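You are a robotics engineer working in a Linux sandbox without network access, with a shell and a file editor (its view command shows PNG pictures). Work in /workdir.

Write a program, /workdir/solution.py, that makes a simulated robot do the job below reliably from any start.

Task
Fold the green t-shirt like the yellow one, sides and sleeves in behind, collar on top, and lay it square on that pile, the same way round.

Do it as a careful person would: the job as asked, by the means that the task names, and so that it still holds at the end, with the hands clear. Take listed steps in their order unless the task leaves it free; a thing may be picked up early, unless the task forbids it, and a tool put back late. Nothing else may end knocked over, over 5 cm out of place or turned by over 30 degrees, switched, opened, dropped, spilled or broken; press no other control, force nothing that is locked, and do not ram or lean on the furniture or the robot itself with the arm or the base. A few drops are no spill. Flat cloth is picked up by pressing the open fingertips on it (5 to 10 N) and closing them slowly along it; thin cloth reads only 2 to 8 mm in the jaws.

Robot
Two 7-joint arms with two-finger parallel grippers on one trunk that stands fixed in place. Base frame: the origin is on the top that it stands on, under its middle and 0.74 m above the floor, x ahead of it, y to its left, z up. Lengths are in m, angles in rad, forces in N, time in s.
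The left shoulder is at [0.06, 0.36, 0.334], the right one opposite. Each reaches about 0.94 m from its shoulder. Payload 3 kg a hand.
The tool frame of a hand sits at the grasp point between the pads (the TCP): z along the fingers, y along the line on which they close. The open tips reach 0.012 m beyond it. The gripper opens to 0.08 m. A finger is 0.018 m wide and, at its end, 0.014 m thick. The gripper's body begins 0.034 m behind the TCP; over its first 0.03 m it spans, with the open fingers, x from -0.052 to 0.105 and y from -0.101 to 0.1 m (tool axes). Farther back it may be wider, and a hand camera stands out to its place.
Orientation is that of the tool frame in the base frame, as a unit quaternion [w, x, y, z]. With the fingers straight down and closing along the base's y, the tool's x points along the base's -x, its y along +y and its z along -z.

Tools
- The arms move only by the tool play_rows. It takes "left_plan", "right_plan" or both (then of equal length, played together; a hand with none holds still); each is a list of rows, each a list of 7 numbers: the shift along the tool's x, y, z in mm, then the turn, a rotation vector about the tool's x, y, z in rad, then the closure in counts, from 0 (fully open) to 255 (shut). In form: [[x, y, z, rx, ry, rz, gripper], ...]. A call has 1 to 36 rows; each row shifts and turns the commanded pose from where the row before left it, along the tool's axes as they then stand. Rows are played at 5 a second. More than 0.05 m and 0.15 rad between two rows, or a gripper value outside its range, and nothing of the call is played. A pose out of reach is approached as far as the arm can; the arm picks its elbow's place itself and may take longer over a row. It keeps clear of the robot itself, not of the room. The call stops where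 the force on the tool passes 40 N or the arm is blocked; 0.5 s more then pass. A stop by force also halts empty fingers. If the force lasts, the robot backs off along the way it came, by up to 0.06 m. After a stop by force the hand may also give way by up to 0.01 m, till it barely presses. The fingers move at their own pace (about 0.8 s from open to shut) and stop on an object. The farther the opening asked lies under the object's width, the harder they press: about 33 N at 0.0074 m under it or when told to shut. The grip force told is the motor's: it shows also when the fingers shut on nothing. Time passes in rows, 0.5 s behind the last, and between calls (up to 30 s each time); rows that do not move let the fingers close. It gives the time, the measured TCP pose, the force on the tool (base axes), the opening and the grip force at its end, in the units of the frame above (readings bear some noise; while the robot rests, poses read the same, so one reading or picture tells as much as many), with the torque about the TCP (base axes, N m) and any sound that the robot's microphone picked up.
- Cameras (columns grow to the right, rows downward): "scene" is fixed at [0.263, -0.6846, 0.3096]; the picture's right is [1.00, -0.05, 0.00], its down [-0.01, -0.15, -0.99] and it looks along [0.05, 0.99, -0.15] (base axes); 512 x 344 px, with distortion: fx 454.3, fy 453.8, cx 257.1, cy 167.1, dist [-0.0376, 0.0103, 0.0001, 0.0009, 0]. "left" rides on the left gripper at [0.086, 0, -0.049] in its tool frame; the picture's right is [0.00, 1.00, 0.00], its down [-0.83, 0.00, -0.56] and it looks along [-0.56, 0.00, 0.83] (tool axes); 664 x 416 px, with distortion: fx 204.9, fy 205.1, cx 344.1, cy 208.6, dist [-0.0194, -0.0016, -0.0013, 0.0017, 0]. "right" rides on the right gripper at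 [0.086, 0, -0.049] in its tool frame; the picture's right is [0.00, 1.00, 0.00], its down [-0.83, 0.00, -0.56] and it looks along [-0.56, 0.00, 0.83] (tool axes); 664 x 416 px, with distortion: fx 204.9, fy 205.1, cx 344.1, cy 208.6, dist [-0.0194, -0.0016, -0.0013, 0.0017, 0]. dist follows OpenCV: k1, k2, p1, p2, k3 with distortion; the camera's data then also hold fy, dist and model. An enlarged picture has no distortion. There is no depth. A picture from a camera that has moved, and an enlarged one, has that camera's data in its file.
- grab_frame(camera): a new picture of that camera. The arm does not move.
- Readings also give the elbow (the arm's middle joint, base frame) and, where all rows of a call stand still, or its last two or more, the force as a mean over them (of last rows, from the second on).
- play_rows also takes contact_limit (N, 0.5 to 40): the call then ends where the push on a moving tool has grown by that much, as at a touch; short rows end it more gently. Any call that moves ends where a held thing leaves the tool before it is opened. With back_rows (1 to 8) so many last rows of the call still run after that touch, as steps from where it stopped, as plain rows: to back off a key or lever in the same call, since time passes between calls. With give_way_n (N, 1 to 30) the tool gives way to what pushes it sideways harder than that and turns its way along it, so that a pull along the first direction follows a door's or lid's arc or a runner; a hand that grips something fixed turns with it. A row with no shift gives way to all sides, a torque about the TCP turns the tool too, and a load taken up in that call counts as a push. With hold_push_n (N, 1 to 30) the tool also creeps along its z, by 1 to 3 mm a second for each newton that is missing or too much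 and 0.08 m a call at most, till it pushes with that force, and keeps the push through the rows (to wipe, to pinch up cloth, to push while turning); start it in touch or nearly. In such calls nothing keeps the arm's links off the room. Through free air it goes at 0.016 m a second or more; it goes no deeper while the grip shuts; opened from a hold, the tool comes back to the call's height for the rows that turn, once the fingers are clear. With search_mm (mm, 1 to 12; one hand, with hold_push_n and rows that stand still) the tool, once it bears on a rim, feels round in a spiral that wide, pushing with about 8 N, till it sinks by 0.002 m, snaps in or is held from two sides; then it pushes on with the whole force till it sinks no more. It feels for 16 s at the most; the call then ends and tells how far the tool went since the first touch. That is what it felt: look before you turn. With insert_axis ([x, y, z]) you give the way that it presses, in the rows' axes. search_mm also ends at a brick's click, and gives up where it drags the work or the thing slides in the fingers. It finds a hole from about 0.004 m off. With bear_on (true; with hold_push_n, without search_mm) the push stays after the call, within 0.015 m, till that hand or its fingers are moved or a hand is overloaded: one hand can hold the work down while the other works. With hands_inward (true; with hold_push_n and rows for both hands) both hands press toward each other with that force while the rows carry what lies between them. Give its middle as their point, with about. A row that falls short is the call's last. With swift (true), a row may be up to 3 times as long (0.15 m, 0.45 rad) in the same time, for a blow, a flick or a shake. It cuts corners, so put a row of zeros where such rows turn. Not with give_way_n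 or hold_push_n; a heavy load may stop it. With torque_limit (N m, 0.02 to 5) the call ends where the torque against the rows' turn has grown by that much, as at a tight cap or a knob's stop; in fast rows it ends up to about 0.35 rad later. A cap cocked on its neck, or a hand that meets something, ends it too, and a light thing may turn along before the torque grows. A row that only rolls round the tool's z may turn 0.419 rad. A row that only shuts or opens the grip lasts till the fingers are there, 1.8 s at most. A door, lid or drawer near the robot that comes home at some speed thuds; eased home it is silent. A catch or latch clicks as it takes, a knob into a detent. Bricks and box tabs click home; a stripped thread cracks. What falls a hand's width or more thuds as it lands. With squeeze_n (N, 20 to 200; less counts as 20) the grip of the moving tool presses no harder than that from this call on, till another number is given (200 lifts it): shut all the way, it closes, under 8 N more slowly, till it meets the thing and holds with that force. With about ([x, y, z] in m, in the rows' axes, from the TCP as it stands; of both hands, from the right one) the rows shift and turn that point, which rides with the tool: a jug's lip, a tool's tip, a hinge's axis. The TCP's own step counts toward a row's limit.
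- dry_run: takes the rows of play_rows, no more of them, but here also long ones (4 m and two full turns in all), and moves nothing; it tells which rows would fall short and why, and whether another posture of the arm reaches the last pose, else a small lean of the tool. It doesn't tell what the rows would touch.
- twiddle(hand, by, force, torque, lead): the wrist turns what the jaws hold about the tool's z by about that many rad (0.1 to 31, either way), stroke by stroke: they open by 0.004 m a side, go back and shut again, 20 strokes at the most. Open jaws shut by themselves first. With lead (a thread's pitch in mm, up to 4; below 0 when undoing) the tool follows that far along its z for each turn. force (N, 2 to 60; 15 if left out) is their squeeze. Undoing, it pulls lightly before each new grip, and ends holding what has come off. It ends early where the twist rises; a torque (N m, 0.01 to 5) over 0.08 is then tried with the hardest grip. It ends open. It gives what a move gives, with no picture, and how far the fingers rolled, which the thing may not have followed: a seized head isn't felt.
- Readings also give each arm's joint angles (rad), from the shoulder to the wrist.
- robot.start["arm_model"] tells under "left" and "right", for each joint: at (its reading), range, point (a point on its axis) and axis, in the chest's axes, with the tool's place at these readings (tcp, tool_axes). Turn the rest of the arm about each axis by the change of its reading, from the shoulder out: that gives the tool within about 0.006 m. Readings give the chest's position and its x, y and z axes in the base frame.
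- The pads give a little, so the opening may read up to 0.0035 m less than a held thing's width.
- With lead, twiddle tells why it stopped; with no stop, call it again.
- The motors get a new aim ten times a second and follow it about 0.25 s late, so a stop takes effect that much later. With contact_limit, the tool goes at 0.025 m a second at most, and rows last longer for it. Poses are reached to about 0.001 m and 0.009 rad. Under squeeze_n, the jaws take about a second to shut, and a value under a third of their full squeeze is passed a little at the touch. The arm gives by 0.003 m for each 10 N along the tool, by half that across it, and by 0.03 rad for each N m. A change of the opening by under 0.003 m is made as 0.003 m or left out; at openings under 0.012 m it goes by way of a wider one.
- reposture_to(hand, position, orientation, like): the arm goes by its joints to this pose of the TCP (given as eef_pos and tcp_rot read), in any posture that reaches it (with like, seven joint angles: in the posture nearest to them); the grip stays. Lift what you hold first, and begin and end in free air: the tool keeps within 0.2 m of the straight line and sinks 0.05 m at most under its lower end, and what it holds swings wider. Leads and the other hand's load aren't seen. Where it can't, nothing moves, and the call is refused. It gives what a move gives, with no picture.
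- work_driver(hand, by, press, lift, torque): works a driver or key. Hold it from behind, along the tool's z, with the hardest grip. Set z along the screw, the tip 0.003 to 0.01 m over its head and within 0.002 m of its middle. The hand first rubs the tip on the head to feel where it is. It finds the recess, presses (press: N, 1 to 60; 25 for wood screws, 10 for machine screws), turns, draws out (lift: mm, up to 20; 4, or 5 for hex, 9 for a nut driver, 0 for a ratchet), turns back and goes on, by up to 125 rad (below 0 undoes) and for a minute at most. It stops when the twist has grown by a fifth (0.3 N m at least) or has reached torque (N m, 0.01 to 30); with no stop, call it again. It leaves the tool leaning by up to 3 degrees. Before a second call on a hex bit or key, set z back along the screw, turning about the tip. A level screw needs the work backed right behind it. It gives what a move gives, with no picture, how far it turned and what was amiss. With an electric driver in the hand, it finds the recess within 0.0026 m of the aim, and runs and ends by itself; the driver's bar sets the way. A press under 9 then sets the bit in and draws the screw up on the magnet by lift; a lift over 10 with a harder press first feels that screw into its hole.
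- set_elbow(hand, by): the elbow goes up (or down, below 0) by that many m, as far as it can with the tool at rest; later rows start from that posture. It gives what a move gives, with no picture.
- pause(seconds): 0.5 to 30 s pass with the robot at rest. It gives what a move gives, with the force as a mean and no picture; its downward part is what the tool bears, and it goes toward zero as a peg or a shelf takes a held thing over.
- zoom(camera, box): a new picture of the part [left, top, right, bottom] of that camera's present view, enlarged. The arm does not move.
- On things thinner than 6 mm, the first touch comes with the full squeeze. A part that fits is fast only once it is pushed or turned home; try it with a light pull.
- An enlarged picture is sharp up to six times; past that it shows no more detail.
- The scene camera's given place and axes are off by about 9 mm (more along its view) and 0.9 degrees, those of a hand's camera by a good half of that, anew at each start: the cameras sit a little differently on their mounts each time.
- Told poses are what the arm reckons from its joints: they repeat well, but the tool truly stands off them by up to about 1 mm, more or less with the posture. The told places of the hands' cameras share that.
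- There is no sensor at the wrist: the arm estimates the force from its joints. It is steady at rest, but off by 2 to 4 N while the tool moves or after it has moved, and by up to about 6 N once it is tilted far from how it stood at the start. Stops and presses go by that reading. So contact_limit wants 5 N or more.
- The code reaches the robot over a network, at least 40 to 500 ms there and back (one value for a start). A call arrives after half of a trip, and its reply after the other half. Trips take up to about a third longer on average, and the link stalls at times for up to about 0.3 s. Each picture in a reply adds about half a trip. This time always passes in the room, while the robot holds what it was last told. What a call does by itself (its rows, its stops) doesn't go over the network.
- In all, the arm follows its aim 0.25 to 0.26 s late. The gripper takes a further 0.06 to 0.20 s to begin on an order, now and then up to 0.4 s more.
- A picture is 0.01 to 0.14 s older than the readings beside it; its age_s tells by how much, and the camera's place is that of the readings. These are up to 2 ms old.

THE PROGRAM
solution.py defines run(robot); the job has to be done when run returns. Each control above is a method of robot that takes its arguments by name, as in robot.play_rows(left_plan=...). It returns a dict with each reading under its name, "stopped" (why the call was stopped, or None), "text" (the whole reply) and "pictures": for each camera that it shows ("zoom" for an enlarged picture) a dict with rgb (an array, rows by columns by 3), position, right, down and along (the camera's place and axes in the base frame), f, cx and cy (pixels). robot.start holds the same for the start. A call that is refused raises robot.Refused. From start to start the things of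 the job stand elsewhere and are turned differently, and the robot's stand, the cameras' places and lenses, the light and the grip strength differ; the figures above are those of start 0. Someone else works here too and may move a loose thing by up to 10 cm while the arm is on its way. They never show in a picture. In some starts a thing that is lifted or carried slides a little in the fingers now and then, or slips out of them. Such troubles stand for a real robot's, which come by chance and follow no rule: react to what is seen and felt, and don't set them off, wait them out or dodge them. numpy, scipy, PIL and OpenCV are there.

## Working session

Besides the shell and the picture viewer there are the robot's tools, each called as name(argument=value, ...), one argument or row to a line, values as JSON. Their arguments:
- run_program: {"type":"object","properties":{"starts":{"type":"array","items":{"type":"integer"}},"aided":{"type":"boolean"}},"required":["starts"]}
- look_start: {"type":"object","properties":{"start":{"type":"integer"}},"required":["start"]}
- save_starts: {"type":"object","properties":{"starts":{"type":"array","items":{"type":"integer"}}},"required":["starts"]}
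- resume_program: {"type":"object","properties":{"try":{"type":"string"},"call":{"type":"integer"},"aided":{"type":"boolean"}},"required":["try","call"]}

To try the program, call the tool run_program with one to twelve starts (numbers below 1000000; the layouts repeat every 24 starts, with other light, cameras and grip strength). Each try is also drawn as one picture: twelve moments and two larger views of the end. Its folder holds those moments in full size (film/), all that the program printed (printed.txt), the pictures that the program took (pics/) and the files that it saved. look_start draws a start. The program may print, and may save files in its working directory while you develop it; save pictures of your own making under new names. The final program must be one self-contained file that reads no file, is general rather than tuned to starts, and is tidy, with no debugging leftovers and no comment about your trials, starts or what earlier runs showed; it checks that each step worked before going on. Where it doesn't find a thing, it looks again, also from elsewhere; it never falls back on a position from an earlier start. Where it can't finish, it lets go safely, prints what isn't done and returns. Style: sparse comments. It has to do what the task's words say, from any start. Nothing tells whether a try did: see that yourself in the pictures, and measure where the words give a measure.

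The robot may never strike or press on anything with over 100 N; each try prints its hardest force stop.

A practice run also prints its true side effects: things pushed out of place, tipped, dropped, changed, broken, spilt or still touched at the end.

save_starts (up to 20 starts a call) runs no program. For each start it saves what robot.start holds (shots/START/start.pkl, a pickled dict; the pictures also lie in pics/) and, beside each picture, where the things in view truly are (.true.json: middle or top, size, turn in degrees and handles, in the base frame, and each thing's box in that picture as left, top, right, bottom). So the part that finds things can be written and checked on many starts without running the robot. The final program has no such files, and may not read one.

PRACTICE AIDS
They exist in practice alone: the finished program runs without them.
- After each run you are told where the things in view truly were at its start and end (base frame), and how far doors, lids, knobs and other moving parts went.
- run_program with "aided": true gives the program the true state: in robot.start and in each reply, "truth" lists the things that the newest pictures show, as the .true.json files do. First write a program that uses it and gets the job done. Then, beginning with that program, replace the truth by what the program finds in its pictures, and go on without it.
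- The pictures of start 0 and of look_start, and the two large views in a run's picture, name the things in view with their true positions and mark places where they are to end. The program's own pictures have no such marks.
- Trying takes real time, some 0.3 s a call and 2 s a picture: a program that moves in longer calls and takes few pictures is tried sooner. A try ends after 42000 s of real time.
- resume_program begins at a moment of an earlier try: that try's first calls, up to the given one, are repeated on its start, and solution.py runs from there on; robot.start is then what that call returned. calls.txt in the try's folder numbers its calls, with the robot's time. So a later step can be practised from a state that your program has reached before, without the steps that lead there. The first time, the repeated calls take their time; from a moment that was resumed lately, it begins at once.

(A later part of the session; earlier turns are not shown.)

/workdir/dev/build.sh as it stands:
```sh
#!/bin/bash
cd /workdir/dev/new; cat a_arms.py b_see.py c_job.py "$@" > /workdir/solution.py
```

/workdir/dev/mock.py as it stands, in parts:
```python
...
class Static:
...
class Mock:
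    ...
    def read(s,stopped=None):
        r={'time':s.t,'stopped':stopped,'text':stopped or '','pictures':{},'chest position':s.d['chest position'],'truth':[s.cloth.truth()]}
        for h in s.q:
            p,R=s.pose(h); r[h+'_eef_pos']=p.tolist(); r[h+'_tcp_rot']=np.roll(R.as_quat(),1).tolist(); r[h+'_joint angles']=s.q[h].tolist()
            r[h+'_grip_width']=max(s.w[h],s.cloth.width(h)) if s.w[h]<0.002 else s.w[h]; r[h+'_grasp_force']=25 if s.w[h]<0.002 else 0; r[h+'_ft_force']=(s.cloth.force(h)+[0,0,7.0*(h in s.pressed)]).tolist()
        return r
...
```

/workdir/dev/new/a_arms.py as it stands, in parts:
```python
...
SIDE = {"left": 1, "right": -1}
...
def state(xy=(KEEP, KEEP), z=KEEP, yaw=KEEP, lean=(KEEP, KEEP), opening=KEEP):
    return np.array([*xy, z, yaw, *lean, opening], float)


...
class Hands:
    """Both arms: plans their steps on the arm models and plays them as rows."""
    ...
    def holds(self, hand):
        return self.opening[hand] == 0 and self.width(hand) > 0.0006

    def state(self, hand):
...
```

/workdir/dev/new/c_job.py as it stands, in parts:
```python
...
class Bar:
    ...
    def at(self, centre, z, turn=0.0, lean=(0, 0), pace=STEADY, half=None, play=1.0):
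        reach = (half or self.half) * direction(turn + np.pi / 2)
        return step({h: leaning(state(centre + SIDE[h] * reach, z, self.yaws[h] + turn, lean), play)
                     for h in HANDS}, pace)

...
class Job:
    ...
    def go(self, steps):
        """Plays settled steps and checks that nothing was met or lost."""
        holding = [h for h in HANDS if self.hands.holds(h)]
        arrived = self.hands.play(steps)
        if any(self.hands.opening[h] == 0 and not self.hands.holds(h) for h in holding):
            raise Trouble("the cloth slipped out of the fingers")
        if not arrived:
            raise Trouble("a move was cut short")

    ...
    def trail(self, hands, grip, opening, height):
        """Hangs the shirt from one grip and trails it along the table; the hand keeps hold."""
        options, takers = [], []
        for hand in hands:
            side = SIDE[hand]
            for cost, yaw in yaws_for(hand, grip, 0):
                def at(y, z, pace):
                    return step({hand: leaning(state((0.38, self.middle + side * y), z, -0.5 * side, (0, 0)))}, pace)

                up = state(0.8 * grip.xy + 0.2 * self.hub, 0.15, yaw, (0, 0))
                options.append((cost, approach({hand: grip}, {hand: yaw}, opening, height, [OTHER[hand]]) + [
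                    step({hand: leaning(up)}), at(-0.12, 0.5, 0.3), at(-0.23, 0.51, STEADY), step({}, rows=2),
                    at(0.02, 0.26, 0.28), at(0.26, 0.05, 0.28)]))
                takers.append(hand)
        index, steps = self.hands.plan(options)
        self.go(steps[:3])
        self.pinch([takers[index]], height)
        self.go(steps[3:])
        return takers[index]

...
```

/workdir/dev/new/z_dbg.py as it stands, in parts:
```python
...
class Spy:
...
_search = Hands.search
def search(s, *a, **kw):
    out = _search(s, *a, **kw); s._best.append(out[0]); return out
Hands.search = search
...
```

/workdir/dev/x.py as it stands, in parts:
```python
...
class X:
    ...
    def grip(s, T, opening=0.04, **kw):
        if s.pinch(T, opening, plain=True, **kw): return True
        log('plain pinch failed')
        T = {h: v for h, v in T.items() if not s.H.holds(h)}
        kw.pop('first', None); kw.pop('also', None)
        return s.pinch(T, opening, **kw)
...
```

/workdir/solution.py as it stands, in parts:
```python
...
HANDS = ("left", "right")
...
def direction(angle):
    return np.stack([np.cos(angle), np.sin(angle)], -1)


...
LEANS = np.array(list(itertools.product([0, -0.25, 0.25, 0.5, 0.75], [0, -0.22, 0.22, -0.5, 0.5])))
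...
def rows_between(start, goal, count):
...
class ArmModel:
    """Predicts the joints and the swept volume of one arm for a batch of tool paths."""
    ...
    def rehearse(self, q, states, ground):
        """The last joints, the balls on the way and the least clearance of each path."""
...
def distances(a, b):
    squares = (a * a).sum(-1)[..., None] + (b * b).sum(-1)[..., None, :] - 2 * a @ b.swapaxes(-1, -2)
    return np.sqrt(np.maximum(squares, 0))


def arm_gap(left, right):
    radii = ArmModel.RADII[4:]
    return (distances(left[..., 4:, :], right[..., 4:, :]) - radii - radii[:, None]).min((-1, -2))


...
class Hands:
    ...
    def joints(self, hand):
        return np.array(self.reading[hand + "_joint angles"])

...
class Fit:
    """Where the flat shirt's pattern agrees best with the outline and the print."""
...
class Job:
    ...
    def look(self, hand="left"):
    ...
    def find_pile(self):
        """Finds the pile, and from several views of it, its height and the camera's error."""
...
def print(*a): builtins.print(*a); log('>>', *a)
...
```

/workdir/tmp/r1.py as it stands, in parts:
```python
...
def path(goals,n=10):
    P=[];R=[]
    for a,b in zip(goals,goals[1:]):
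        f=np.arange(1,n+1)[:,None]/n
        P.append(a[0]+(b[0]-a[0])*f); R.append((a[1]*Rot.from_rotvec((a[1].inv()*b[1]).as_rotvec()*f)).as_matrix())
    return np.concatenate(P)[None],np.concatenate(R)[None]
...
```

```bash
cd /workdir; python3 - <<'E'
import re
p='dev/new/c_job.py'; s=open(p).read()
s=s.replace("state(centre + SIDE[h] * reach, z, self.yaws[h] + turn, lean), play)","state(centre + SIDE[h] * reach, z, self.yaws[h] + turn, lean, 0), play)")
s=s.replace("state((0.38, self.middle + side * y), z, -0.5 * side, (0, 0)))","state((0.38, self.middle + side * y), z, -0.5 * side, (0, 0), 0))")
s=s.replace("up = state(0.8 * grip.xy + 0.2 * self.hub, 0.15, yaw, (0, 0))","up = state(0.8 * grip.xy + 0.2 * self.hub, 0.15, yaw, (0, 0), 0)")
s=s.replace("if any(self.hands.opening[h] == 0 and not self.hands.holds(h) for h in holding):","if not all(self.hands.holds(h) for h in holding):")
open(p,'w').write(s)
E
dev/build.sh z_dbg.py; cat dev/mock.py; export OMP_NUM_THREADS=1; time python3 dev/mock.py near 3 | tail -30; grep -E '>>|fit|plan|!!|find_pile|faces' runs/m_start3/log.txt | cut -c1-220
```

```text
import sys,os,pickle,importlib.util,time
import numpy as np,cv2
from scipy.spatial.transform import Rotation as Rot
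class Static:
    def __init__(s,seed):
        s.poly=np.array([[0.19,0.2],[0.49,0.2],[0.49,-0.08],[0.55,-0.07],[0.58,-0.17],[0.49,-0.21],[0.19,-0.21],[0.10,-0.17],[0.13,-0.07],[0.19,-0.08]])
    def advance(s,dt,tools): pass
    def width(s,h): return 0.004
    def floor(s,p,R,w): return 0.004
    def force(s,h): return np.zeros(3)
    def draw(s,im,proj): cv2.fillPoly(im,[proj(np.c_[s.poly,np.full(len(s.poly),0.004)]).astype(np.int32)],(45,125,65))
    def truth(s): return {'name':'green t-shirt','own_corners':[[*s.poly[i],0] for i in(0,1,4,7)],'neck':[0.34,-0.22,0],'lies_open':1}
def pile_y(start): return 0.535 if start%24==7 else 0.348 if start%24 in(9,11,13,17,21) else 0.435
class Refused(Exception): pass
def tostate(S,p,R):
    up=R.apply([0,0,-1]); lean=np.arccos(np.clip(up[2],-1,1))*S.unit(up[:2]); u=Rot.from_rotvec([lean[1],-lean[0],0])*R
    return np.r_[p,S.heading(u.apply([-1,0,0])),lean,0]
class Mock:
    Refused=Refused
    def __init__(s,S,start,cloth):
        s.S=S; d=pickle.load(open(f'/workdir/shots/{start%24}/start.pkl','rb')); s.d=d; s.cloth=cloth
        s.M={h:S.ArmModel(d['arm_model'][h],np.array(d['chest position'])) for h in S.HANDS}
        s.q={h:np.array(d[h+'_joint angles']) for h in S.HANDS}; s.w={h:0.08 for h in S.HANDS}; s.t=0; s.np=0
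        if os.environ.get('STATE'):
            r=pickle.load(open(os.environ['STATE'],'rb'))
            for h in S.HANDS:
                s.q[h]=np.array(r[h+'_joint angles']); s.w[h]=r[h+'_grip_width']
        s.dy=pile_y(start)-0.435; s.err=np.random.default_rng(start).normal(size=3)*[0.005,0.005,0]; s.cpu=time.process_time(); s.pressed=set()
        s.start=dict(s.read(),arm_model=d['arm_model']); s.start['pictures']={c:s.render(c) for c in('scene','left','right')}
    def pose(s,h):
        p,R,_,_=s.M[h].forward(s.q[h][None]); return p[0],Rot.from_matrix(R[0])
    def read(s,stopped=None):
        r={'time':s.t,'stopped':stopped,'text':stopped or '','pictures':{},'chest position':s.d['chest position'],'truth':[s.cloth.truth()]}
        for h in s.q:
            p,R=s.pose(h); r[h+'_eef_pos']=p.tolist(); r[h+'_tcp_rot']=np.roll(R.as_quat(),1).tolist(); r[h+'_joint angles']=s.q[h].tolist()
            r[h+'_grip_width']=max(s.w[h],s.cloth.width(h)) if s.w[h]<0.002 else s.w[h]; r[h+'_grasp_force']=25 if s.w[h]<0.002 else 0; r[h+'_ft_force']=(s.cloth.force(h)+[0,0,7.0*(h in s.pressed)]).tolist()
        return r
    def tick(s,dt):
        s.t+=dt; s.cloth.advance(dt,{h:(*s.pose(h),s.w[h]) for h in s.q})
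    def goto(s,h,p,R): s.q[h]=s.M[h].follow(s.q[h][None],tostate(s.S,p,R)[None,None])[0,-1]
    def play_rows(s,left_plan=None,right_plan=None,swift=False,hold_push_n=None,contact_limit=None,**kw):
        plans={h:np.array(p) for h,p in(('left',left_plan),('right',right_plan)) if p is not None}
        n={len(p) for p in plans.values()}; assert len(n)==1; n=n.pop(); assert 1<=n<=36
        assert not(swift and hold_push_n)
        k=3 if swift else 1
        for p in plans.values():
            assert np.linalg.norm(p[:,:3],axis=1).max()<=50*k+1e-6 and np.linalg.norm(p[:,3:6],axis=1).max()<=0.15*k+1e-6 and p[:,6].min()>=0 and p[:,6].max()<=255
        cur={h:s.pose(h) for h in plans}; stopped=None
        s.pressed=set(plans) if hold_push_n else set()
        if hold_push_n:
            for h in plans:
                p,R=cur[h]; z=R.apply([0,0,1]); drop=min(0.08,(p[2]-0.012-s.cloth.floor(p,R,s.w[h]))/-z[2]); cur[h]=(p+z*drop,R); s.goto(h,*cur[h])
            s.tick(1.0)
        f0={h:s.cloth.force(h) for h in plans}
        for i in range(n):
            sub=max(2,int(max(np.linalg.norm(p[i,:3]) for p in plans.values())/2.5)) if contact_limit else 2
            for j in range(1,sub+1):
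                for h,p in plans.items():
                    s.goto(h,cur[h][0]+cur[h][1].apply(p[i,:3])/1000*j/sub,cur[h][1]*Rot.from_rotvec(p[i,3:6]*j/sub))
                    s.w[h]+=np.clip(0.08*(1-p[i,6]/255)-s.w[h],-0.01,0.01)
                s.tick(0.1)
                if contact_limit and any(np.linalg.norm(s.cloth.force(h)-f0[h])>contact_limit for h in plans): stopped='touch'; break
            if stopped: break
            for h,p in plans.items(): cur[h]=(cur[h][0]+cur[h][1].apply(p[i,:3])/1000,cur[h][1]*Rot.from_rotvec(p[i,3:6]))
        for j in range(8):
            for h,p in plans.items(): s.w[h]+=np.clip(0.08*(1-p[i,6]/255)-s.w[h],-0.01,0.01)
            s.tick(0.1)
        return s.read(stopped)
    def pause(s,seconds): s.tick(seconds); return s.read()
    def reposture_to(s,hand,position,orientation,like=None):
        if like is not None: s.q[hand]=np.array(like,float)
        for k in range(10): s.goto(hand,np.array(position),Rot.from_quat(np.roll(orientation,-1)))
        s.tick(3); return s.read()
    def render(s,c,box=None):
        pic={k:v for k,v in s.d['pictures'][c].items() if k not in('dist','fy','rgb')}; H,W=s.d['pictures'][c]['rgb'].shape[:2]
        if c!='scene':
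            p,R=s.pose(c); pic.update(position=p+R.apply([0.086,0,-0.049]),right=R.apply([0,1,0]),down=R.apply([-0.8287,0,-0.5597]),along=R.apply([-0.5597,0,0.8287]))
        if box is not None:
            k=min(W/(box[2]-box[0]),H/(box[3]-box[1])); cx,cy=(box[0]+box[2])/2,(box[1]+box[3])/2
            pic.update(f=pic['f']*k,cx=W/2+(pic['cx']-cx)*k,cy=H/2+(pic['cy']-cy)*k)
        told=dict(pic)
        if c=='left': pic['position']=pic['position']+s.err[0]*pic['right']+s.err[1]*pic['down']
        im=np.full((H,W,3),(190,180,175),np.uint8); proj=lambda P:s.S.project(pic,np.asarray(P,float))
        def rect(x0,x1,y0,y1,z,col):
            v,u=np.indices((H,W)); d=((u-pic['cx'])/pic['f'])[...,None]*pic['right']+((v-pic['cy'])/pic['f'])[...,None]*pic['down']+pic['along']
            t=(z-pic['position'][2])/np.minimum(d[...,2],-1e-6); P=pic['position']+d*t[...,None]
            im[(P[...,0]>x0)&(P[...,0]<x1)&(P[...,1]>y0+s.dy)&(P[...,1]<y1+s.dy)]=col
        rect(-0.2,0.52,-0.73,0.81,0,(112,88,150)); rect(0.205,0.434,0.348,0.537,0.02,(170,160,150)); rect(0.217,0.434,0.34,0.529,0.042,(205,150,50))
        rect(0.205,0.22,0.38,0.39,0.042,(170,120,40)); rect(0.205,0.22,0.48,0.49,0.042,(170,120,40)); rect(0.25,0.27,0.39,0.48,0.042,(170,120,40))
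        s.cloth.draw(im,proj,pic) if hasattr(s.cloth,'x') else s.cloth.draw(im,proj)
        told['rgb']=im; return told
    def grab_frame(s,camera,box=None):
        s.tick(0.4); r=s.read(); p=s.render(camera,box); r['pictures']={camera if box is None else 'zoom':p}
        s.np+=1; os.makedirs('pics',exist_ok=True); cv2.imwrite(f'pics/{s.np:03d}_{camera}.png',p['rgb'][:,:,::-1]); return r
    def zoom(s,camera,box): return s.grab_frame(camera,box)
if __name__=='__main__':
    import shutil
    for start in map(int,sys.argv[2:]):
        d=f'/workdir/runs/m_start{start}'; shutil.rmtree(d,ignore_errors=True); os.makedirs(d); os.chdir(d)
        sp=importlib.util.spec_from_file_location('sol','/workdir/solution.py'); S=importlib.util.module_from_spec(sp); sp.loader.exec_module(S)
        if sys.argv[1]=='static': cloth=Static(start)
        else:
            sys.path.insert(0,'/workdir/dev'); import cloth as C; cloth=C.Cloth(start,sys.argv[1],(0.32,pile_y(start)))
        m=Mock(S,start,cloth); t=time.time(); S.run(m); print('start',start,'sim %.0f real %.0f'%(m.t,time.time()-t),cloth.report() if hasattr(cloth,'report') else '')
folding the first side behind
folding the second side behind
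folding the shirt across and onto the pile
edges off the pile's by [0.006 0.02  0.002 0.01 ] size [0.184 0.214]
done: the shirt lies folded on the pile
start 3 sim 85 real 11 
  plan 5 options cpu 0.1 best ['0.2']
  plan 5 options cpu 0.1 best ['0.0']
  plan 5 options cpu 0.0 best ['0.4']
  find_pile [0.322 0.434] a 0.000 h 0.042 size 0.226 0.190 err [ 0.012 -0.01 ] front 0.520
  plan 5 options cpu 0.1 best ['0.4']
  fit A0.133 p0.97 q1.23 t0.96 s0.93 h0.87 c0.96 [ 0.114 -0.021] 0.10 len 0.403 spans [-183 -229 -214 -195 -155 -155 -154 -152] [182 228 214 194 155 154 154 153]
>> folding the first side behind
  plan 12 options cpu 0.5 best ['2.0']
  plan 5 options cpu 0.0 best ['0.0']
  fit A0.097 p0.73 q0.90 t0.76 s0.49 h0.76 c0.86 [0.407 0.215] -1.57 len 0.409 spans [-202 -234 -216 -164 -167 -169 -169 -171] [67 65 65 62 60 64 66 66]
>> folding the second side behind
  plan 4 options cpu 0.1 best ['1.6']
  plan 5 options cpu 0.0 best ['3.9']
  plan 5 options cpu 0.1 best ['0.0']
  fit A0.063 p0.91 q0.64 t0.62 s0.00 h0.49 c0.82 [0.407 0.214] -1.60 len 0.408 spans [-79 -82 -83 -83 -86 -90 -94 -97] [70 69 70 69 73 76 77 78]
>> folding the shirt across and onto the pile
  plan 4 options cpu 0.3 best ['3.7']
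  plan 5 options cpu 0.1 best ['0.2']
>> edges off the pile's by [0.006 0.02  0.002 0.01 ] size [0.184 0.214]
  plan 5 options cpu 0.0 best ['0.1']
>> done: the shirt lies folded on the pile
real	0m12.507s
user	0m11.104s
sys	0m0.638s
```

```bash
cd /workdir; export OMP_NUM_THREADS=1; (for k in far down; do for s in 7 9; do echo "== $k $s"; python3 dev/mock.py $k $s | tail -22; done; done > tmp/m1.txt 2>&1 &) ; for k in hemfar heap; do for s in 3 11; do echo "== $k $s"; python3 dev/mock.py $k $s | tail -22; done; done > tmp/m2.txt 2>&1; sleep 5; cat tmp/m1.txt tmp/m2.txt
```

```text
== far 7
folding the shirt across and onto the pile
setback: the arms cannot get there
folding the shirt across and onto the pile
setback: the arms cannot get there
folding the shirt across and onto the pile
setback: the arms cannot get there
folding the shirt across and onto the pile
setback: the arms cannot get there
folding the shirt across and onto the pile
setback: the arms cannot get there
folding the shirt across and onto the pile
setback: the arms cannot get there
folding the shirt across and onto the pile
setback: the arms cannot get there
folding the shirt across and onto the pile
setback: the arms cannot get there
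folding the shirt across and onto the pile
setback: the arms cannot get there
folding the shirt across and onto the pile
setback: the arms cannot get there
not done: the shirt is not folded and not on the pile
start 7 sim 128 real 18 
== far 9
folding the shirt across and onto the pile
setback: the arms cannot get there
folding the shirt across and onto the pile
setback: the arms cannot get there
folding the shirt across and onto the pile
setback: the arms cannot get there
folding the shirt across and onto the pile
setback: the arms cannot get there
folding the shirt across and onto the pile
setback: the arms cannot get there
folding the shirt across and onto the pile
setback: the arms cannot get there
folding the shirt across and onto the pile
setback: the arms cannot get there
folding the shirt across and onto the pile
setback: the arms cannot get there
folding the shirt across and onto the pile
setback: the arms cannot get there
folding the shirt across and onto the pile
setback: the arms cannot get there
not done: the shirt is not folded and not on the pile
start 9 sim 110 real 16 
== down 7
hanging the shirt by its hem
hanging the shirt by its top
hanging the shirt by its hem
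hanging the shirt by its top
hanging the shirt by its hem
hanging the shirt by its top
drawing the shirt out by its tips
hanging the shirt by its top
hanging the shirt by its hem
hanging the shirt by its top
not done: the shirt is not folded and not on the pile
start 7 sim 309 real 42 
== down 9
hanging the shirt by its hem
hanging the shirt by its top
hanging the shirt by its hem
hanging the shirt by its top
hanging the shirt by its hem
hanging the shirt by its top
drawing the shirt out by its tips
hanging the shirt by its top
hanging the shirt by its hem
hanging the shirt by its top
not done: the shirt is not folded and not on the pile
start 9 sim 308 real 40 
== hemfar 3
hanging the shirt by its hem
folding the first side behind
hanging the shirt by its top
hanging the shirt by its hem
hanging the shirt by its top
hanging the shirt by its hem
hanging the shirt by its top
drawing the shirt out by its tips
hanging the shirt by its top
drawing the shirt out by its tips
hanging the shirt by its top
not done: the shirt is not folded and not on the pile
start 3 sim 365 real 50 
== hemfar 11
hanging the shirt by its hem
hanging the shirt by its top
hanging the shirt by its hem
folding the first side behind
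hanging the shirt by its top
hanging the shirt by its hem
hanging the shirt by its top
drawing the shirt out by its tips
hanging the shirt by its top
drawing the shirt out by its tips
hanging the shirt by its top
not done: the shirt is not folded and not on the pile
start 11 sim 353 real 50 
== heap 3
drawing the shirt out by its tips
hanging the shirt by its top
hanging the shirt by its hem
hanging the shirt by its top
hanging the shirt by its hem
hanging the shirt by its top
hanging the shirt by its hem
drawing the shirt out by its tips
hanging the shirt by its top
not done: the shirt is not folded and not on the pile
start 3 sim 309 real 42 
== heap 11
drawing the shirt out by its tips
hanging the shirt by its top
hanging the shirt by its hem
hanging the shirt by its top
hanging the shirt by its hem
hanging the shirt by its top
hanging the shirt by its hem
drawing the shirt out by its tips
hanging the shirt by its top
not done: the shirt is not folded and not on the pile
start 11 sim 312 real 43 
```

```bash
cd /workdir; export OMP_NUM_THREADS=1; cat dev/tops2.py; python3 dev/mock.py far 7 >/dev/null; grep -E '>>|fit|plan|!!|find_pile|faces' runs/m_start7/log.txt | cut -c1-220 | head -30; python3 dev/tops2.py m 7,9,11,3 ::1 0.45 8 2>&1 | tail -3
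```

```text
import sys; sys.path.insert(0,'/workdir/dev')
from fits import *
# usage: tops2.py RUN starts [slice] [scale] [cols]
run=sys.argv[1]; starts=sys.argv[2].split(','); sl=sys.argv[3] if len(sys.argv)>3 else '2:'; k=float(sys.argv[4]) if len(sys.argv)>4 else 0.55
rows=[]
for s in starts:
    d=sorted(glob.glob(f'/workdir/runs/{run}_start{s}'))[0]; row=[]
    for f in eval("sorted(glob.glob(d+'/p*_top*.pkl'))["+sl+"]"):
        p,t=pickle.load(open(f,'rb')); hi=p['position'][2]>0.57
        rgb=plan_view(p,0.05 if hi else 0.005); im=rgb[:,:,::-1].copy(); px=lambda xy:np.round((np.asarray(xy)-MAP_ORIGIN)/CELL)[...,::-1].astype(np.int32)
        if t:
            for c,col in zip(t['own_corners']+[t['neck']],[(0,0,255),(0,140,255),(255,255,0),(255,100,0),(255,255,255)]): cv2.circle(im,tuple(px(c[:2])),3,col,-1)
        c=int(np.clip(px(p['position'][:2])[0],160,560)); im=im[45:305,c-160:c+160]
        if hi: im=cv2.resize(im[50:212,60:260],(320,260),interpolation=cv2.INTER_CUBIC)
        im=cv2.resize(im,None,fx=k,fy=k,interpolation=cv2.INTER_AREA if k<1 else cv2.INTER_CUBIC)
        cv2.putText(im,s+':'+f.split('/')[-1][1:3],(3,14),0,0.45,(255,255,255),1); row.append(im)
    rows.append(row)
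if len(sys.argv)>5:
    c=int(sys.argv[5]); rows=[r[i:i+c] for r in rows for i in range(0,len(r),c)] if c>0 else [sum(rows,[])[i:i-c] for i in range(0,len(sum(rows,[])),-c)]
n=max(map(len,rows)); z=np.zeros_like(next(r for r in rows if r)[0])
cv2.imwrite('/workdir/tmp/a.png',np.vstack([np.hstack(r+[z]*(n-len(r))) for r in rows]))
  plan 5 options cpu 0.1 best ['0.2']
  plan 5 options cpu 0.1 best ['0.0']
  plan 5 options cpu 0.0 best ['1000.0']
  find_pile [0.322 0.534] a -0.000 h 0.042 size 0.226 0.190 err [-0.002 -0.   ] front 0.520
  plan 5 options cpu 0.1 best ['2.0']
  fit A0.134 p0.97 q1.33 t0.94 s1.00 h1.00 c0.83 [ 0.526 -0.003] -3.16 len 0.410 spans [-182 -227 -216 -193 -154 -153 -151 -150] [190 228 211 156 157 157 158 159]
>> folding the first side behind
  plan 12 options cpu 0.6 best ['2.9']
  plan 5 options cpu 0.0 best ['0.0']
  fit A0.097 p0.77 q0.89 t0.74 s0.49 h0.75 c0.96 [ 0.405 -0.212] 1.56 len 0.409 spans [-68 -66 -67 -65 -64 -63 -63 -63] [205 231 215 164 167 170 172 173]
>> folding the second side behind
  plan 2 options cpu 0.1 best ['2.4']
  plan 5 options cpu 0.0 best ['2.4']
  plan 5 options cpu 0.1 best ['1.2']
  fit A0.064 p0.93 q0.67 t0.63 s0.00 h0.56 c0.82 [ 0.408 -0.21 ] 1.60 len 0.406 spans [-71 -71 -72 -71 -72 -73 -76 -76] [78 81 83 84 89 92 96 97]
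>> folding the shirt across and onto the pile
  plan 4 options cpu 0.0 best ['1000.0']
>> setback: the arms cannot get there
  plan 5 options cpu 0.1 best ['0.0']
  plan 5 options cpu 0.1 best ['0.0']
  fit A0.064 p0.94 q0.67 t0.64 s0.00 h0.56 c0.82 [ 0.407 -0.21 ] 1.60 len 0.406 spans [-71 -71 -72 -71 -72 -74 -76 -76] [78 81 83 84 89 92 96 97]
>> folding the shirt across and onto the pile
  plan 4 options cpu 0.0 best ['1000.0']
>> setback: the arms cannot get there
  plan 5 options cpu 0.1 best ['0.0']
  plan 5 options cpu 0.1 best ['0.0']
  fit A0.064 p0.94 q0.67 t0.63 s0.00 h0.58 c0.76 [ 0.409 -0.212] 1.61 len 0.408 spans [-70 -70 -72 -72 -73 -75 -77 -78] [79 81 83 84 87 91 95 97]
>> folding the shirt across and onto the pile
  plan 4 options cpu 0.0 best ['1000.0']
>> setback: the arms cannot get there
```

```bash
cd /workdir; python3 dev/tops2.py m 9,11,3 2: 0.5 10 2>&1 | tail -3
```

```text
(no output)
```

View /workdir/tmp/a.png

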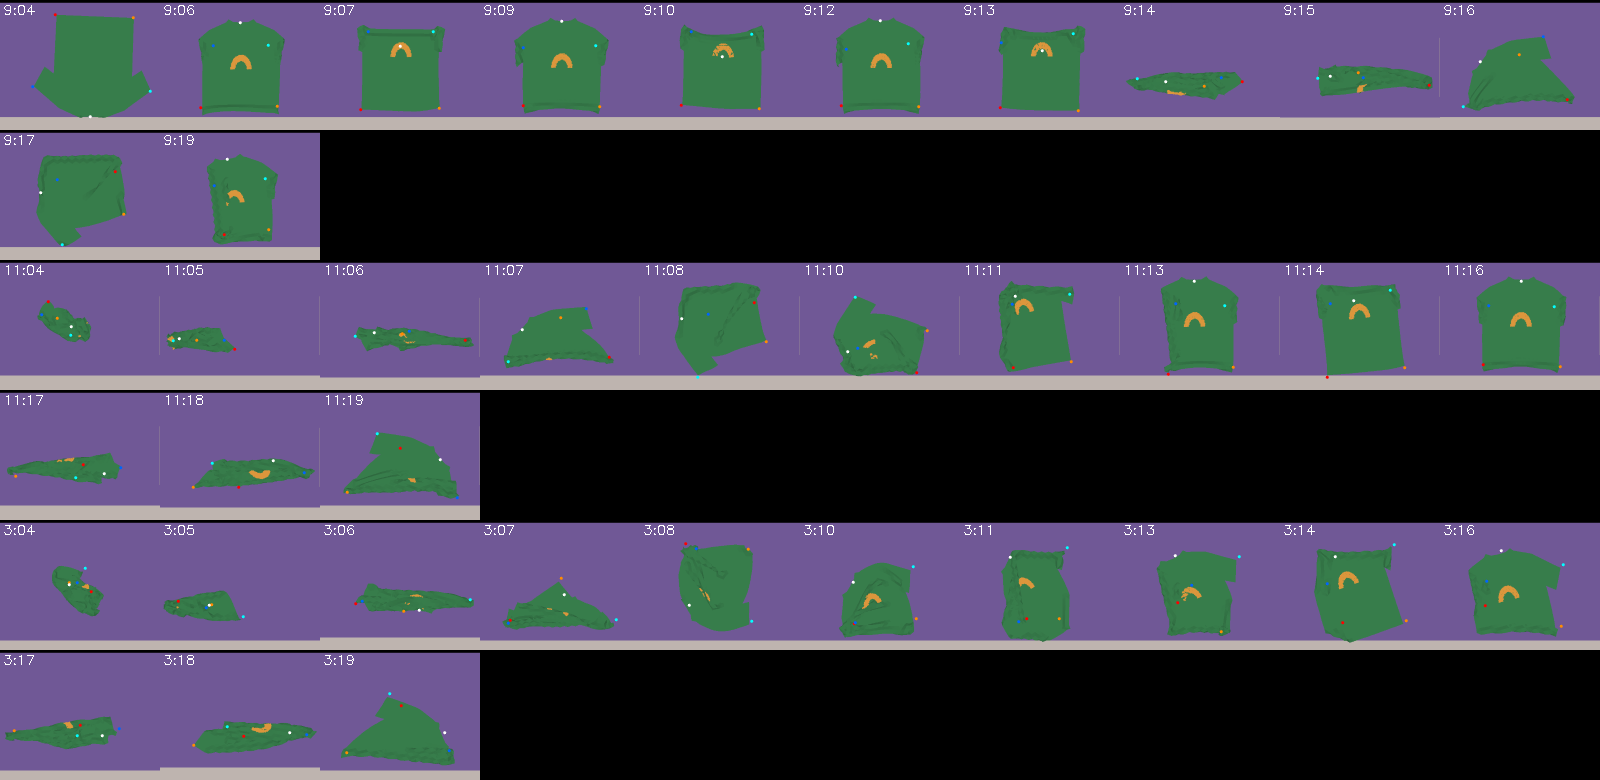

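```bash
cd /workdir; export OMP_NUM_THREADS=1; grep -E '>>|fit|!!|faces' runs/m_start9/log.txt | cut -c1-200 | head -12; python3 - <<'E'
import re
p='dev/new/z_dbg.py'; s=open(p).read()
s=s.replace('''def search(s, *a, **kw):
    out = _search(s, *a, **kw); s._best.append(out[0]); return out''','''_steps = [0]
_legs = Hands.legs
def legs(hand, steps, starts):
    _steps[0] += 0.5
    return _legs(hand, steps, starts)
Hands.legs = staticmethod(legs)
def search(s, *a, **kw):
    _steps[0] = 0; out = _search(s, *a, **kw); s._best.append(out[0] + _steps[0] * (out[1] is None)); return out''')
open(p,'w').write(s)
E
dev/build.sh z_dbg.py; python3 dev/mock.py far 7 >/dev/null; grep -E '>>|plan' runs/m_start7/log.txt | cut -c1-220 | head -16;  python3 dev/mock.py near 7 >/dev/null; grep -A14 'across and onto' runs/m_start7/log.txt | cut -c1-300 | head -16
```

```text
  fit A0.134 p0.00 q0.93 t0.94 s0.99 h0.96 c0.00 [ 0.529 -0.009] -3.18 len 0.412 spans [-180 -227 -216 -195 -156 -155 -155 -155] [181 226 214 195 155 155 154 154]
>> hanging the shirt by its hem
    !! ['touch']
  front_faces_robot True guess True half 0.131
  fit A0.109 p0.97 q0.98 t0.98 s0.85 h0.00 c0.96 [ 0.129 -0.051] 0.01 len 0.365 spans [-166 -160 -156 -153 -155 -156 -156 -157] [171 167 160 156 153 151 151 146]
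>> hanging the shirt by its top
    !! ['touch']
  fit A0.104 p0.99 q1.00 t0.00 s0.97 h0.95 c0.00 [ 0.077 -0.052] 0.00 len 0.417 spans [-171 -169 -167 -153 -153 -153 -153 -153] [171 172 166 152 152 152 152 154]
>> hanging the shirt by its hem
    !! ['touch']
  front_faces_robot True guess True half 0.135
  fit A0.113 p0.97 q0.99 t0.99 s0.84 h0.00 c0.95 [ 0.123 -0.041] -0.03 len 0.361 spans [-171 -186 -187 -180 -154 -153 -152 -147] [180 177 173 155 157 156 157 156]
  plan 5 options cpu 0.1 best ['0.2']
  plan 5 options cpu 0.1 best ['0.0']
  plan 5 options cpu 0.0 best ['1002.0']
  plan 5 options cpu 0.1 best ['2.0']
>> folding the first side behind
  plan 12 options cpu 0.6 best ['2.9']
  plan 5 options cpu 0.1 best ['0.0']
>> folding the second side behind
  plan 2 options cpu 0.1 best ['2.4']
  plan 5 options cpu 0.0 best ['2.4']
  plan 5 options cpu 0.1 best ['1.2']
>> folding the shirt across and onto the pile
  plan 4 options cpu 0.0 best ['1002.0']
>> setback: the arms cannot get there
  plan 5 options cpu 0.1 best ['0.0']
  plan 5 options cpu 0.1 best ['0.0']
```

```bash
cd /workdir; export OMP_NUM_THREADS=1; grep -E '>>|fit|plan|!!' runs/m_start7/log.txt | cut -c1-200 | head -20; cat > tmp/dbg1.py <<'E'
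import sys,os,pickle,importlib.util,numpy as np
sys.path.insert(0,'/workdir/dev'); import mock as M
os.chdir('/workdir/tmp')
sp=importlib.util.spec_from_file_location('sol','/workdir/solution.py'); S=importlib.util.module_from_spec(sp); sp.loader.exec_module(S)
m=M.Mock(S,3,M.Static(3)); H=S.Hands(m)
for lx,rx in((0.345,0.47),(0.47,0.345)):
  for yl in(0,-np.pi):
    for yr in(0,np.pi):
      best=[]
      for a in S.PINCH_LEANS:
        for b in S.PINCH_LEANS:
          out=[]
          for h,x,y,l in(('left',lx,yl,a),('right',rx,yr,b)):
            g=S.state((x,0),0.03,y,l*S.direction(y),0.05); way=np.linspace(H.state(h),g,10)
            q,balls,mg=H.model[h].rehearse(H.joints(h)[None],way[None],lambda xy:0)
            out.append((balls[0,-1],mg[0,-1]))
          best.append((min(S.arm_gap(out[0][0],out[1][0]),out[0][1],out[1][1]),a,b,S.arm_gap(out[0][0],out[1][0]),out[0][1],out[1][1]))
      print(lx,rx,'%.1f %.1f'%(yl,yr),np.round(max(best),3))
E
python3 tmp/dbg1.py
```

```text
  plan 5 options cpu 0.1 best ['0.2']
  plan 5 options cpu 0.1 best ['0.0']
  plan 5 options cpu 0.0 best ['1002.0']
  plan 5 options cpu 0.1 best ['2.0']
  fit A0.121 p0.95 q0.97 t0.99 s0.80 h0.00 c0.96 [0.111 0.001] 0.00 len 0.369 spans [-181 -227 -215 -195 -155 -155 -155 -153] [180 228 216 196 156 154 154 154]
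>> hanging the shirt by its top
  plan 36 options cpu 0.2 best ['6.6']
    !! ['touch']
  plan 12 options cpu 0.3 best ['1.4']
  plan 5 options cpu 0.0 best ['0.4']
  fit A0.083 p0.46 q0.67 t0.00 s0.90 h0.75 c0.00 [0.059 0.018] -0.06 len 0.415 spans [ 130 -168 -169 -153 -157 -156 -156 -153] [140 148 156 144 151 153 154 158]
>> hanging the shirt by its hem
  plan 36 options cpu 0.2 best ['0.2']
    !! ['touch']
  plan 5 options cpu 0.2 best ['1.7']
  plan 5 options cpu 0.0 best ['0.0']
  fit A0.113 p0.98 q0.98 t0.95 s0.84 h0.00 c0.94 [ 0.127 -0.001] -0.01 len 0.357 spans [-179 -183 -182 -156 -155 -153 -153 -152] [180 178 179 157 158 156 156 155]
>> hanging the shirt by its top
  plan 36 options cpu 0.2 best ['6.7']
    !! ['touch']
0.345 0.47 0.0 0.0 [-0.006 -0.38   0.42  -0.006  0.047  0.06 ]
0.345 0.47 0.0 3.1 [ 0.03  -0.12  -0.38   0.03   0.06   0.045]
0.345 0.47 -3.1 0.0 [-0.019  0.12   0.12  -0.019  0.06   0.06 ]
0.345 0.47 -3.1 3.1 [ 0.004  0.42  -0.38   0.004  0.06   0.045]
0.47 0.345 0.0 0.0 [-0.008  0.42  -0.12  -0.008  0.06   0.06 ]
0.47 0.345 0.0 3.1 [-0.019  0.42   0.    -0.019  0.06   0.06 ]
0.47 0.345 -3.1 0.0 [-0.005 -0.38   0.    -0.005  0.045  0.06 ]
0.47 0.345 -3.1 3.1 [-0.015 -0.38   0.    -0.015  0.045  0.06 ]
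```

```bash
cd /workdir; export OMP_NUM_THREADS=1; cat > tmp/dbg1.py <<'E'
import sys,os,pickle,importlib.util,numpy as np
sys.path.insert(0,'/workdir/dev'); import mock as M
os.chdir('/workdir/tmp')
sp=importlib.util.spec_from_file_location('sol','/workdir/solution.py'); S=importlib.util.module_from_spec(sp); sp.loader.exec_module(S)
m=M.Mock(S,3,M.Static(3)); H=S.Hands(m)
R=S.ArmModel.RADII
for lx,rx,yl,yr in((0.345,0.47,0,np.pi),(0.47,0.345,-np.pi,0)):
      print(lx,rx)
      for a in (0,-0.12,-0.25,-0.38):
        row=[]
        for b in (0,-0.12,-0.25,-0.38):
          out=[]
          for h,x,y,l in(('left',lx,yl,a),('right',rx,yr,b)):
            g=S.state((x,0),0.03,y,l*S.direction(y),0.05); way=np.linspace(H.state(h),g,10)
            q,balls,mg=H.model[h].rehearse(H.joints(h)[None],way[None],lambda xy:0)
            out.append((balls[0,-1],mg[0,-1]))
          d=(S.distances(out[0][0],out[1][0])-R-R[:,None])[4:,4:]; i=np.unravel_index(d.argmin(),d.shape)
          row.append('%.3f(%d,%d) m%.3f,%.3f'%(d.min(),i[0]+4,i[1]+4,out[0][1],out[1][1]))
        print(a,*row,sep=' | ')
      print(H.state('left'),H.state('right'))
E
python3 tmp/dbg1.py; python3 dev/mock.py far 7 >/dev/null;  grep -B14 -m1 'across and onto' runs/m_start7/log.txt | cut -c1-300
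```

```text
0.345 0.47
0 | -0.025(18,18) m0.060,0.060 | -0.020(19,10) m0.060,0.060 | -0.009(20,10) m0.060,0.060 | 0.010(20,10) m0.060,0.045
-0.12 | -0.010(18,18) m0.060,0.060 | -0.002(19,10) m0.060,0.060 | 0.014(19,10) m0.060,0.060 | 0.030(10,10) m0.060,0.045
-0.25 | -0.005(10,20) m0.060,0.060 | -0.003(10,10) m0.060,0.060 | -0.004(10,10) m0.060,0.060 | 0.004(10,10) m0.060,0.045
-0.38 | -0.011(10,10) m0.047,0.060 | -0.016(10,10) m0.047,0.060 | -0.011(10,10) m0.047,0.060 | 0.003(10,10) m0.047,0.045
[ 0.45   0.332  0.316  0.    -0.     0.     0.08 ] [ 0.522 -0.16   0.272  0.001  0.    -0.     0.08 ]
0.47 0.345
0 | -0.063(11,19) m0.060,0.060 | -0.047(11,19) m0.060,0.060 | -0.028(11,11) m0.060,0.060 | -0.049(11,11) m0.060,0.047
-0.12 | -0.052(11,20) m0.060,0.060 | -0.032(11,19) m0.060,0.060 | -0.043(11,11) m0.060,0.060 | -0.058(11,11) m0.060,0.047
-0.25 | -0.033(11,20) m0.060,0.060 | -0.022(11,11) m0.060,0.060 | -0.044(11,11) m0.060,0.060 | -0.047(11,11) m0.060,0.047
-0.38 | -0.005(11,20) m0.045,0.060 | -0.013(11,11) m0.045,0.060 | -0.029(11,11) m0.045,0.060 | -0.024(11,11) m0.045,0.047
[ 0.45   0.332  0.316  0.    -0.     0.     0.08 ] [ 0.522 -0.16   0.272  0.001  0.    -0.     0.08 ]
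  t=47.2 real=6 play n=4 hold l:[0.297 0.157 0.015] w=0.0398 F=[0. 0. 7.] q=[-0.   0.4  0.6  2.7 -1.   0.5  0.1] r:[ 0.323 -0.165  0.015] w=0.0398 F=[0. 0. 7.] q=[ 0.6  0.3 -0.1  2.8 -0.7  0.1 -0.4]
  t=50.0 real=6 play n=5 hold l:[0.297 0.157 0.015] w=0.0040 F=[0. 0. 7.] q=[-0.   0.4  0.6  2.7 -1.   0.5  0.1] r:[ 0.323 -0.165  0.015] w=0.0040 F=[0. 0. 7.] q=[ 0.6  0.3 -0.1  2.8 -0.7  0.1 -0.4]
  t=55.0 real=7 play n=21 l:[0.304 0.164 0.028] w=0.0040 F=[0.  2.9 0. ] q=[-0.3  0.4  0.8  2.7 -1.   0.6  0. ] r:[ 0.331 -0.169  0.028] w=0.0040 F=[0.  2.9 0. ] q=[ 0.8  0.3 -0.4  2.8 -1.1 -0.1 -0.1]
  t=56.4 real=7 play n=3 l:[0.305 0.164 0.078] w=0.0220 F=[0. 0. 0.] q=[-0.5  0.1  1.2  2.8 -0.6  0.6 -0.3] r:[ 0.331 -0.169  0.078] w=0.0220 F=[0. 0. 0.] q=[ 0.4  0.   0.1  2.9 -0.6  0.1 -0.6]
  plan 5 options cpu 0.0 best ['2.4']
    chose 1 base 1.0 leans l0.2,-0.2 r0.0,0.2 | l0.6,0.0 r0.2,0.0 |
  t=58.8 real=8 play n=8 l:[0.365 0.534 0.503] w=0.0800 F=[0. 0. 0.] q=[-0.9 -0.3  0.5  1.9 -0.2  2.  -0.6] r:[ 0.46 -0.52  0.33] w=0.0220 F=[0. 0. 0.] q=[-0.2 -0.2 -0.2  2.3 -0.1  1.3 -0.7]
pic 6 top {'own_corners': [[0.412, 0.189, 0.002], [0.342, 0.199, 0.002], [0.462, -0.079, 0.002], [0.325, -0.089, 0.002]], 'neck': [0.412, -0.203, 0.002], 'lies_open': 0}
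  plan 5 options cpu 0.1 best ['1.2']
    chose 3 base 1.0 leans l0.2,0.0 r0.0,0.0 | l0.6,0.0 r0.2,0.0 |
  t=61.6 real=8 play n=8 l:[0.394 0.    0.461] w=0.0800 F=[0. 0. 0.] q=[-1.3 -0.3  1.7  1.6  0.6  2.   0.5] r:[ 0.46 -0.52  0.33] w=0.0220 F=[0. 0. 0.] q=[-0.2 -0.2 -0.2  2.3 -0.1  1.3 -0.7]
  t=64.6 real=8 repo n=0 l:[0.394 0.    0.461] w=0.0800 F=[0. 0. 0.] q=[-0.1  0.1  0.8  1.6  0.3  1.9  0.7]
pic 7 top {'own_corners': [[0.412, 0.189, 0.002], [0.342, 0.199, 0.002], [0.462, -0.079, 0.002], [0.325, -0.089, 0.002]], 'neck': [0.412, -0.203, 0.002], 'lies_open': 0}
  fit A0.064 p0.93 q0.67 t0.63 s0.00 h0.56 c0.82 [ 0.408 -0.21 ] 1.60 len 0.406 spans [-71 -71 -72 -71 -72 -73 -76 -76] [78 81 83 84 89 92 96 97]
>> folding the shirt across and onto the pile
```

```bash
cd /workdir; ls runs | tail -22; ls runs/016*; cut -c1-330 runs/016*/log.txt | head -40; grep -rhi "clear of\|itself\|other arm\|fall short\|fell short" runs/0*/log.txt runs/0*/printed.txt | cut -c1-260 | sort | uniq -c | sort -rn | head -20
```

```text
007_start4
007_start5
007_start6
007_start7
007_start8
007_start9
008_start0
009_start0
010_start3
011_start3
012_start3
013_start3
014_start3
015_start3
016_start3
m_start0
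m_start1
m_start11
m_start2
m_start3
m_start7
m_start9
calls.txt
film
film.png
log.txt
p01_scene.pkl
p02_scene.pkl
p03_top.pkl
pics
printed.txt
solution.py
state.pkl
plan 1 cost 0.00 margin 0.016 arms
  t=153.1 real=707 n=15 swift l:[0.305 0.01  0.025] miss=0.002 w=0.0500 F=[-0.9  0.7  0.4] q=[ 0.5  0.4  0.3  2.6 -0.6  0.2  1.3] r:[ 0.462 -0.004  0.025] miss=0.002 w=0.0503 F=[ 0.3 -2.8  0.3] q=[ 0.4  0.6  0.2  2.   0.1  0.7 -2.5]
    !! ['stops so far: 3, the hardest at 71 N']
  t=155.1 real=747 n=7 hold_push_n l:[0.305 0.011 0.015] miss=0.010 w=0.0500 F=[-0.3  0.6  3.1] q=[ 0.6  0.4  0.3  2.6 -0.6  0.2  1.3] r:[ 0.46  -0.003  0.017] miss=0.008 w=0.0503 F=[ 2.5 -3.4  6.5] q=[ 0.5  0.6  0.2  2.   0.1  0.7 -2.5]
    !! ['stops so far: 3, the hardest at 71 N']
  t=156.5 real=775 n=4 hold_push_n l:[0.305 0.01  0.015] miss=0.001 w=0.0500 F=[-1.   1.3  7. ] q=[ 0.6  0.4  0.3  2.5 -0.6  0.2  1.3] r:[ 0.46  -0.003  0.017] miss=0.000 w=0.0503 F=[ 2.6 -3.3  6.4] q=[ 0.5  0.6  0.2  2.   0.1  0.7 -2.5]
    !! ['stops so far: 3, the hardest at 71 N']
  t=163.7 real=939 n=8 hold_push_n l:[0.305 0.01  0.015] miss=0.001 w=0.0037 F=[-2.   5.3 22.8] q=[ 0.6  0.4  0.3  2.6 -0.6  0.2  1.3] r:[ 0.46  -0.003  0.017] miss=0.000 w=0.0067 F=[ 2.  -5.1  5.9] q=[ 0.5  0.6  0.2  2.   0.1  0.7 -2.5]
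    !! ['stops so far: 3, the hardest at 71 N']
plan 1 cost 0.00 margin 0.020 arms
  t=168.7 real=1048 n=22  l:[0.401 0.201 0.317] miss=0.003 w=0.0033 F=[ 0.3 -1.2  0. ] q=[ 0.4 -0.5 -0.   2.6  0.1  1.  -1.2] r:[0.398 0.037 0.316] miss=0.005 w=0.0044 F=[ 2.6 -3.2 -2.1] q=[ 0.4 -0.2  0.4  2.4  0.6  0.7 -1.2]
    !! ['stops so far: 3, the hardest at 71 N']
pic 1 scene {'own_corners': [[0.404, 0.029, 0.137], [0.427, 0.17, 0.122], [0.389, 0.142, 0.164], [0.395, 0.098, 0.165]], 'neck': [0.378, 0.124, 0.093], 'lies_open': 0.13}
plan 1 cost 0.00 margin 0.035 left joints
  t=172.6 real=1142 n=15  l:[0.236 0.516 0.299] miss=0.001 w=0.0033 F=[3.3 0.9 0.7] q=[ 0.1 -0.5 -0.5  2.6 -0.4  1.8 -1.8] r:[0.237 0.355 0.301] miss=0.002 w=0.0041 F=[ 1.7 -2.8 -0.8] q=[ 0.7  0.6  0.7  1.6  0.5  0.8 -0.5]
    !! ['stops so far: 3, the hardest at 71 N']
pic 2 scene {'own_corners': [[0.224, 0.347, 0.122], [0.227, 0.488, 0.102], [0.207, 0.463, 0.147], [0.218, 0.404, 0.152]], 'neck': [0.189, 0.438, 0.086], 'lies_open': 0.13}
plan 1 cost 0.00 margin 0.039 left joints
  t=176.4 real=1243 n=14  l:[0.418 0.515 0.074] miss=0.001 w=0.0033 F=[0.4 0.  0.5] q=[ 0.1  0.3 -0.5  2.5  0.1  0.8 -2. ] r:[0.419 0.354 0.075] miss=0.001 w=0.0041 F=[ 1.3 -3.4 -1.4] q=[ 0.7  1.1  0.4  1.3  0.3  0.6 -0.8]
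    !! ['stops so far: 3, the hardest at 71 N']
plan 1 cost 0.00 margin 0.049 right reach
  t=179.2 real=1283 n=9 swift l:[0.42  0.5   0.251] miss=0.001 w=0.0303 F=[ 1.6  1.5 -1.3] q=[ 0.1 -0.2 -0.5  2.4 -0.1  1.3 -1.8] r:[ 0.451 -0.     0.25 ] miss=0.001 w=0.0303 F=[ 1.5 -1.1 -1.3] q=[ 0.6  0.1  0.1  2.2 -0.   0.9 -0.3]
    !! ['stops so far: 3, the hardest at 71 N']
plan 1 cost 0.00 margin 0.050 right reach
  t=181.4 real=1289 n=7 swift l:[0.424 0.436 0.411] miss=0.001 w=0.0795 F=[ 0.1  0.7 -1.9] q=[ 0.1 -0.2 -0.2  2.  -0.1  1.9 -0.1] r:[ 0.44  -0.499  0.332] miss=0.002 w=0.0303 F=[ 2.2 -2.3 -0.7] q=[ 0.1 -0.3 -0.4  2.4 -0.3  1.3 -0.5]
    !! ['stops so far: 3, the hardest at 71 N']
pic 3 top {'own_corners': [[0.285, 0.336, 0.027], [0.27, 0.494, 0.045], [0.283, 0.466, 0.055], [0.287, 0.402, 0.057]], 'neck': [0.213, 0.441, 0.043], 'lies_open': 0.34}
      1     !! ['left hand out of reach, approached as far as the arm can: row 8 (row 8: the arm would meet the other arm; short by 0.038 m and 0.087 rad)']
```

```bash
cd /workdir; grep -rl "dry_run" runs/*/solution.py dev 2>/dev/null | head; grep -rhi "dry" runs/*/printed.txt runs/*/calls.txt | cut -c1-400 | head -8; ls dev dev/new
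```

```text
dev:
base.py
build.sh
cloth.py
debug.py
e1.py
e10.py
e2.py
e3.py
e4.py
e5.py
e6.py
e7.py
e8.py
e9.py
fits.py
grid.py
hands.py
kin.py
lib.py
mk.sh
mock.py
new
see.py
sheet.py
tops.py
tops2.py
vis.py
x.py

dev/new:
a_arms.py
b_see.py
c_job.py
z_dbg.py
```

```bash
cd /workdir; cat > dev/new/y_dry.py <<'E'


def run(robot):
    spy = Spy(robot); job = Job(spy); H = job.hands
    rng = np.random.default_rng(START); out = []
    for n in range(45):
        if n % 3 < 2:
            c = np.array([rng.uniform(0.33, 0.44), rng.uniform(-0.1, 0.05)]); turn = rng.choice([-1, 1]) * np.pi / 2 + rng.uniform(-0.15, 0.15); z = 0.03
            leans = {h: rng.choice([0, 0.12, 0.25, 0.38]) * SIDE[h] * direction(turn + np.pi / 2) + rng.choice([0, 0, 0.15]) * np.array([0, SIDE[h]]) for h in HANDS}
        else:
            c = np.array([rng.uniform(0.23, 0.43), rng.choice([0.35, 0.435, 0.535, 0.1])]); turn = 0; z = 0.075 + 0.43 - c[0]
            leans = {h: LEANS[rng.integers(25)] * 0.6 + [0.4, 0] for h in HANDS}
        def at(half, z):
            return {h: state(c + SIDE[h] * half * direction(turn + np.pi / 2), z, turn - SIDE[h] * np.pi / 2, leans[h], 0.04) for h in HANDS}
        S = {}
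        for h in HANDS:
            a = H.state(h); w = at(0.05, 0.28)[h]; w[1] += 0.2 * SIDE[h]; w[0] = max(w[0], 0.36)
            S[h] = np.r_[np.linspace(a, w, 9), np.linspace(w, at(0.12, z)[h], 7)[1:], np.linspace(at(0.12, z)[h], at(0.03, z)[h], 19)[1:]]
        rows = {h + '_plan': [rows_between(a, b, 1)[0].tolist() for a, b in zip(S[h], S[h][1:])] for h in HANDS}
        try: text = robot.dry_run(**rows)['text']
        except robot.Refused as e: text = 'REFUSED ' + str(e)
        out.append((S, text, {h: H.joints(h) for h in HANDS}))
        if n < 3: builtins.print(text)
    pickle.dump(out, open('dry.pkl', 'wb'))
    try:
        job.find_pile(); s = job.look(); Fit(s)
        builtins.print(open('log.txt').read())
    except Exception as e:
        builtins.print(open('log.txt').read(), repr(e))
E
dev/build.sh z_dbg.py y_dry.py; python3 -c "import ast;ast.parse(open('solution.py').read())"
```

```text
(no output)
```

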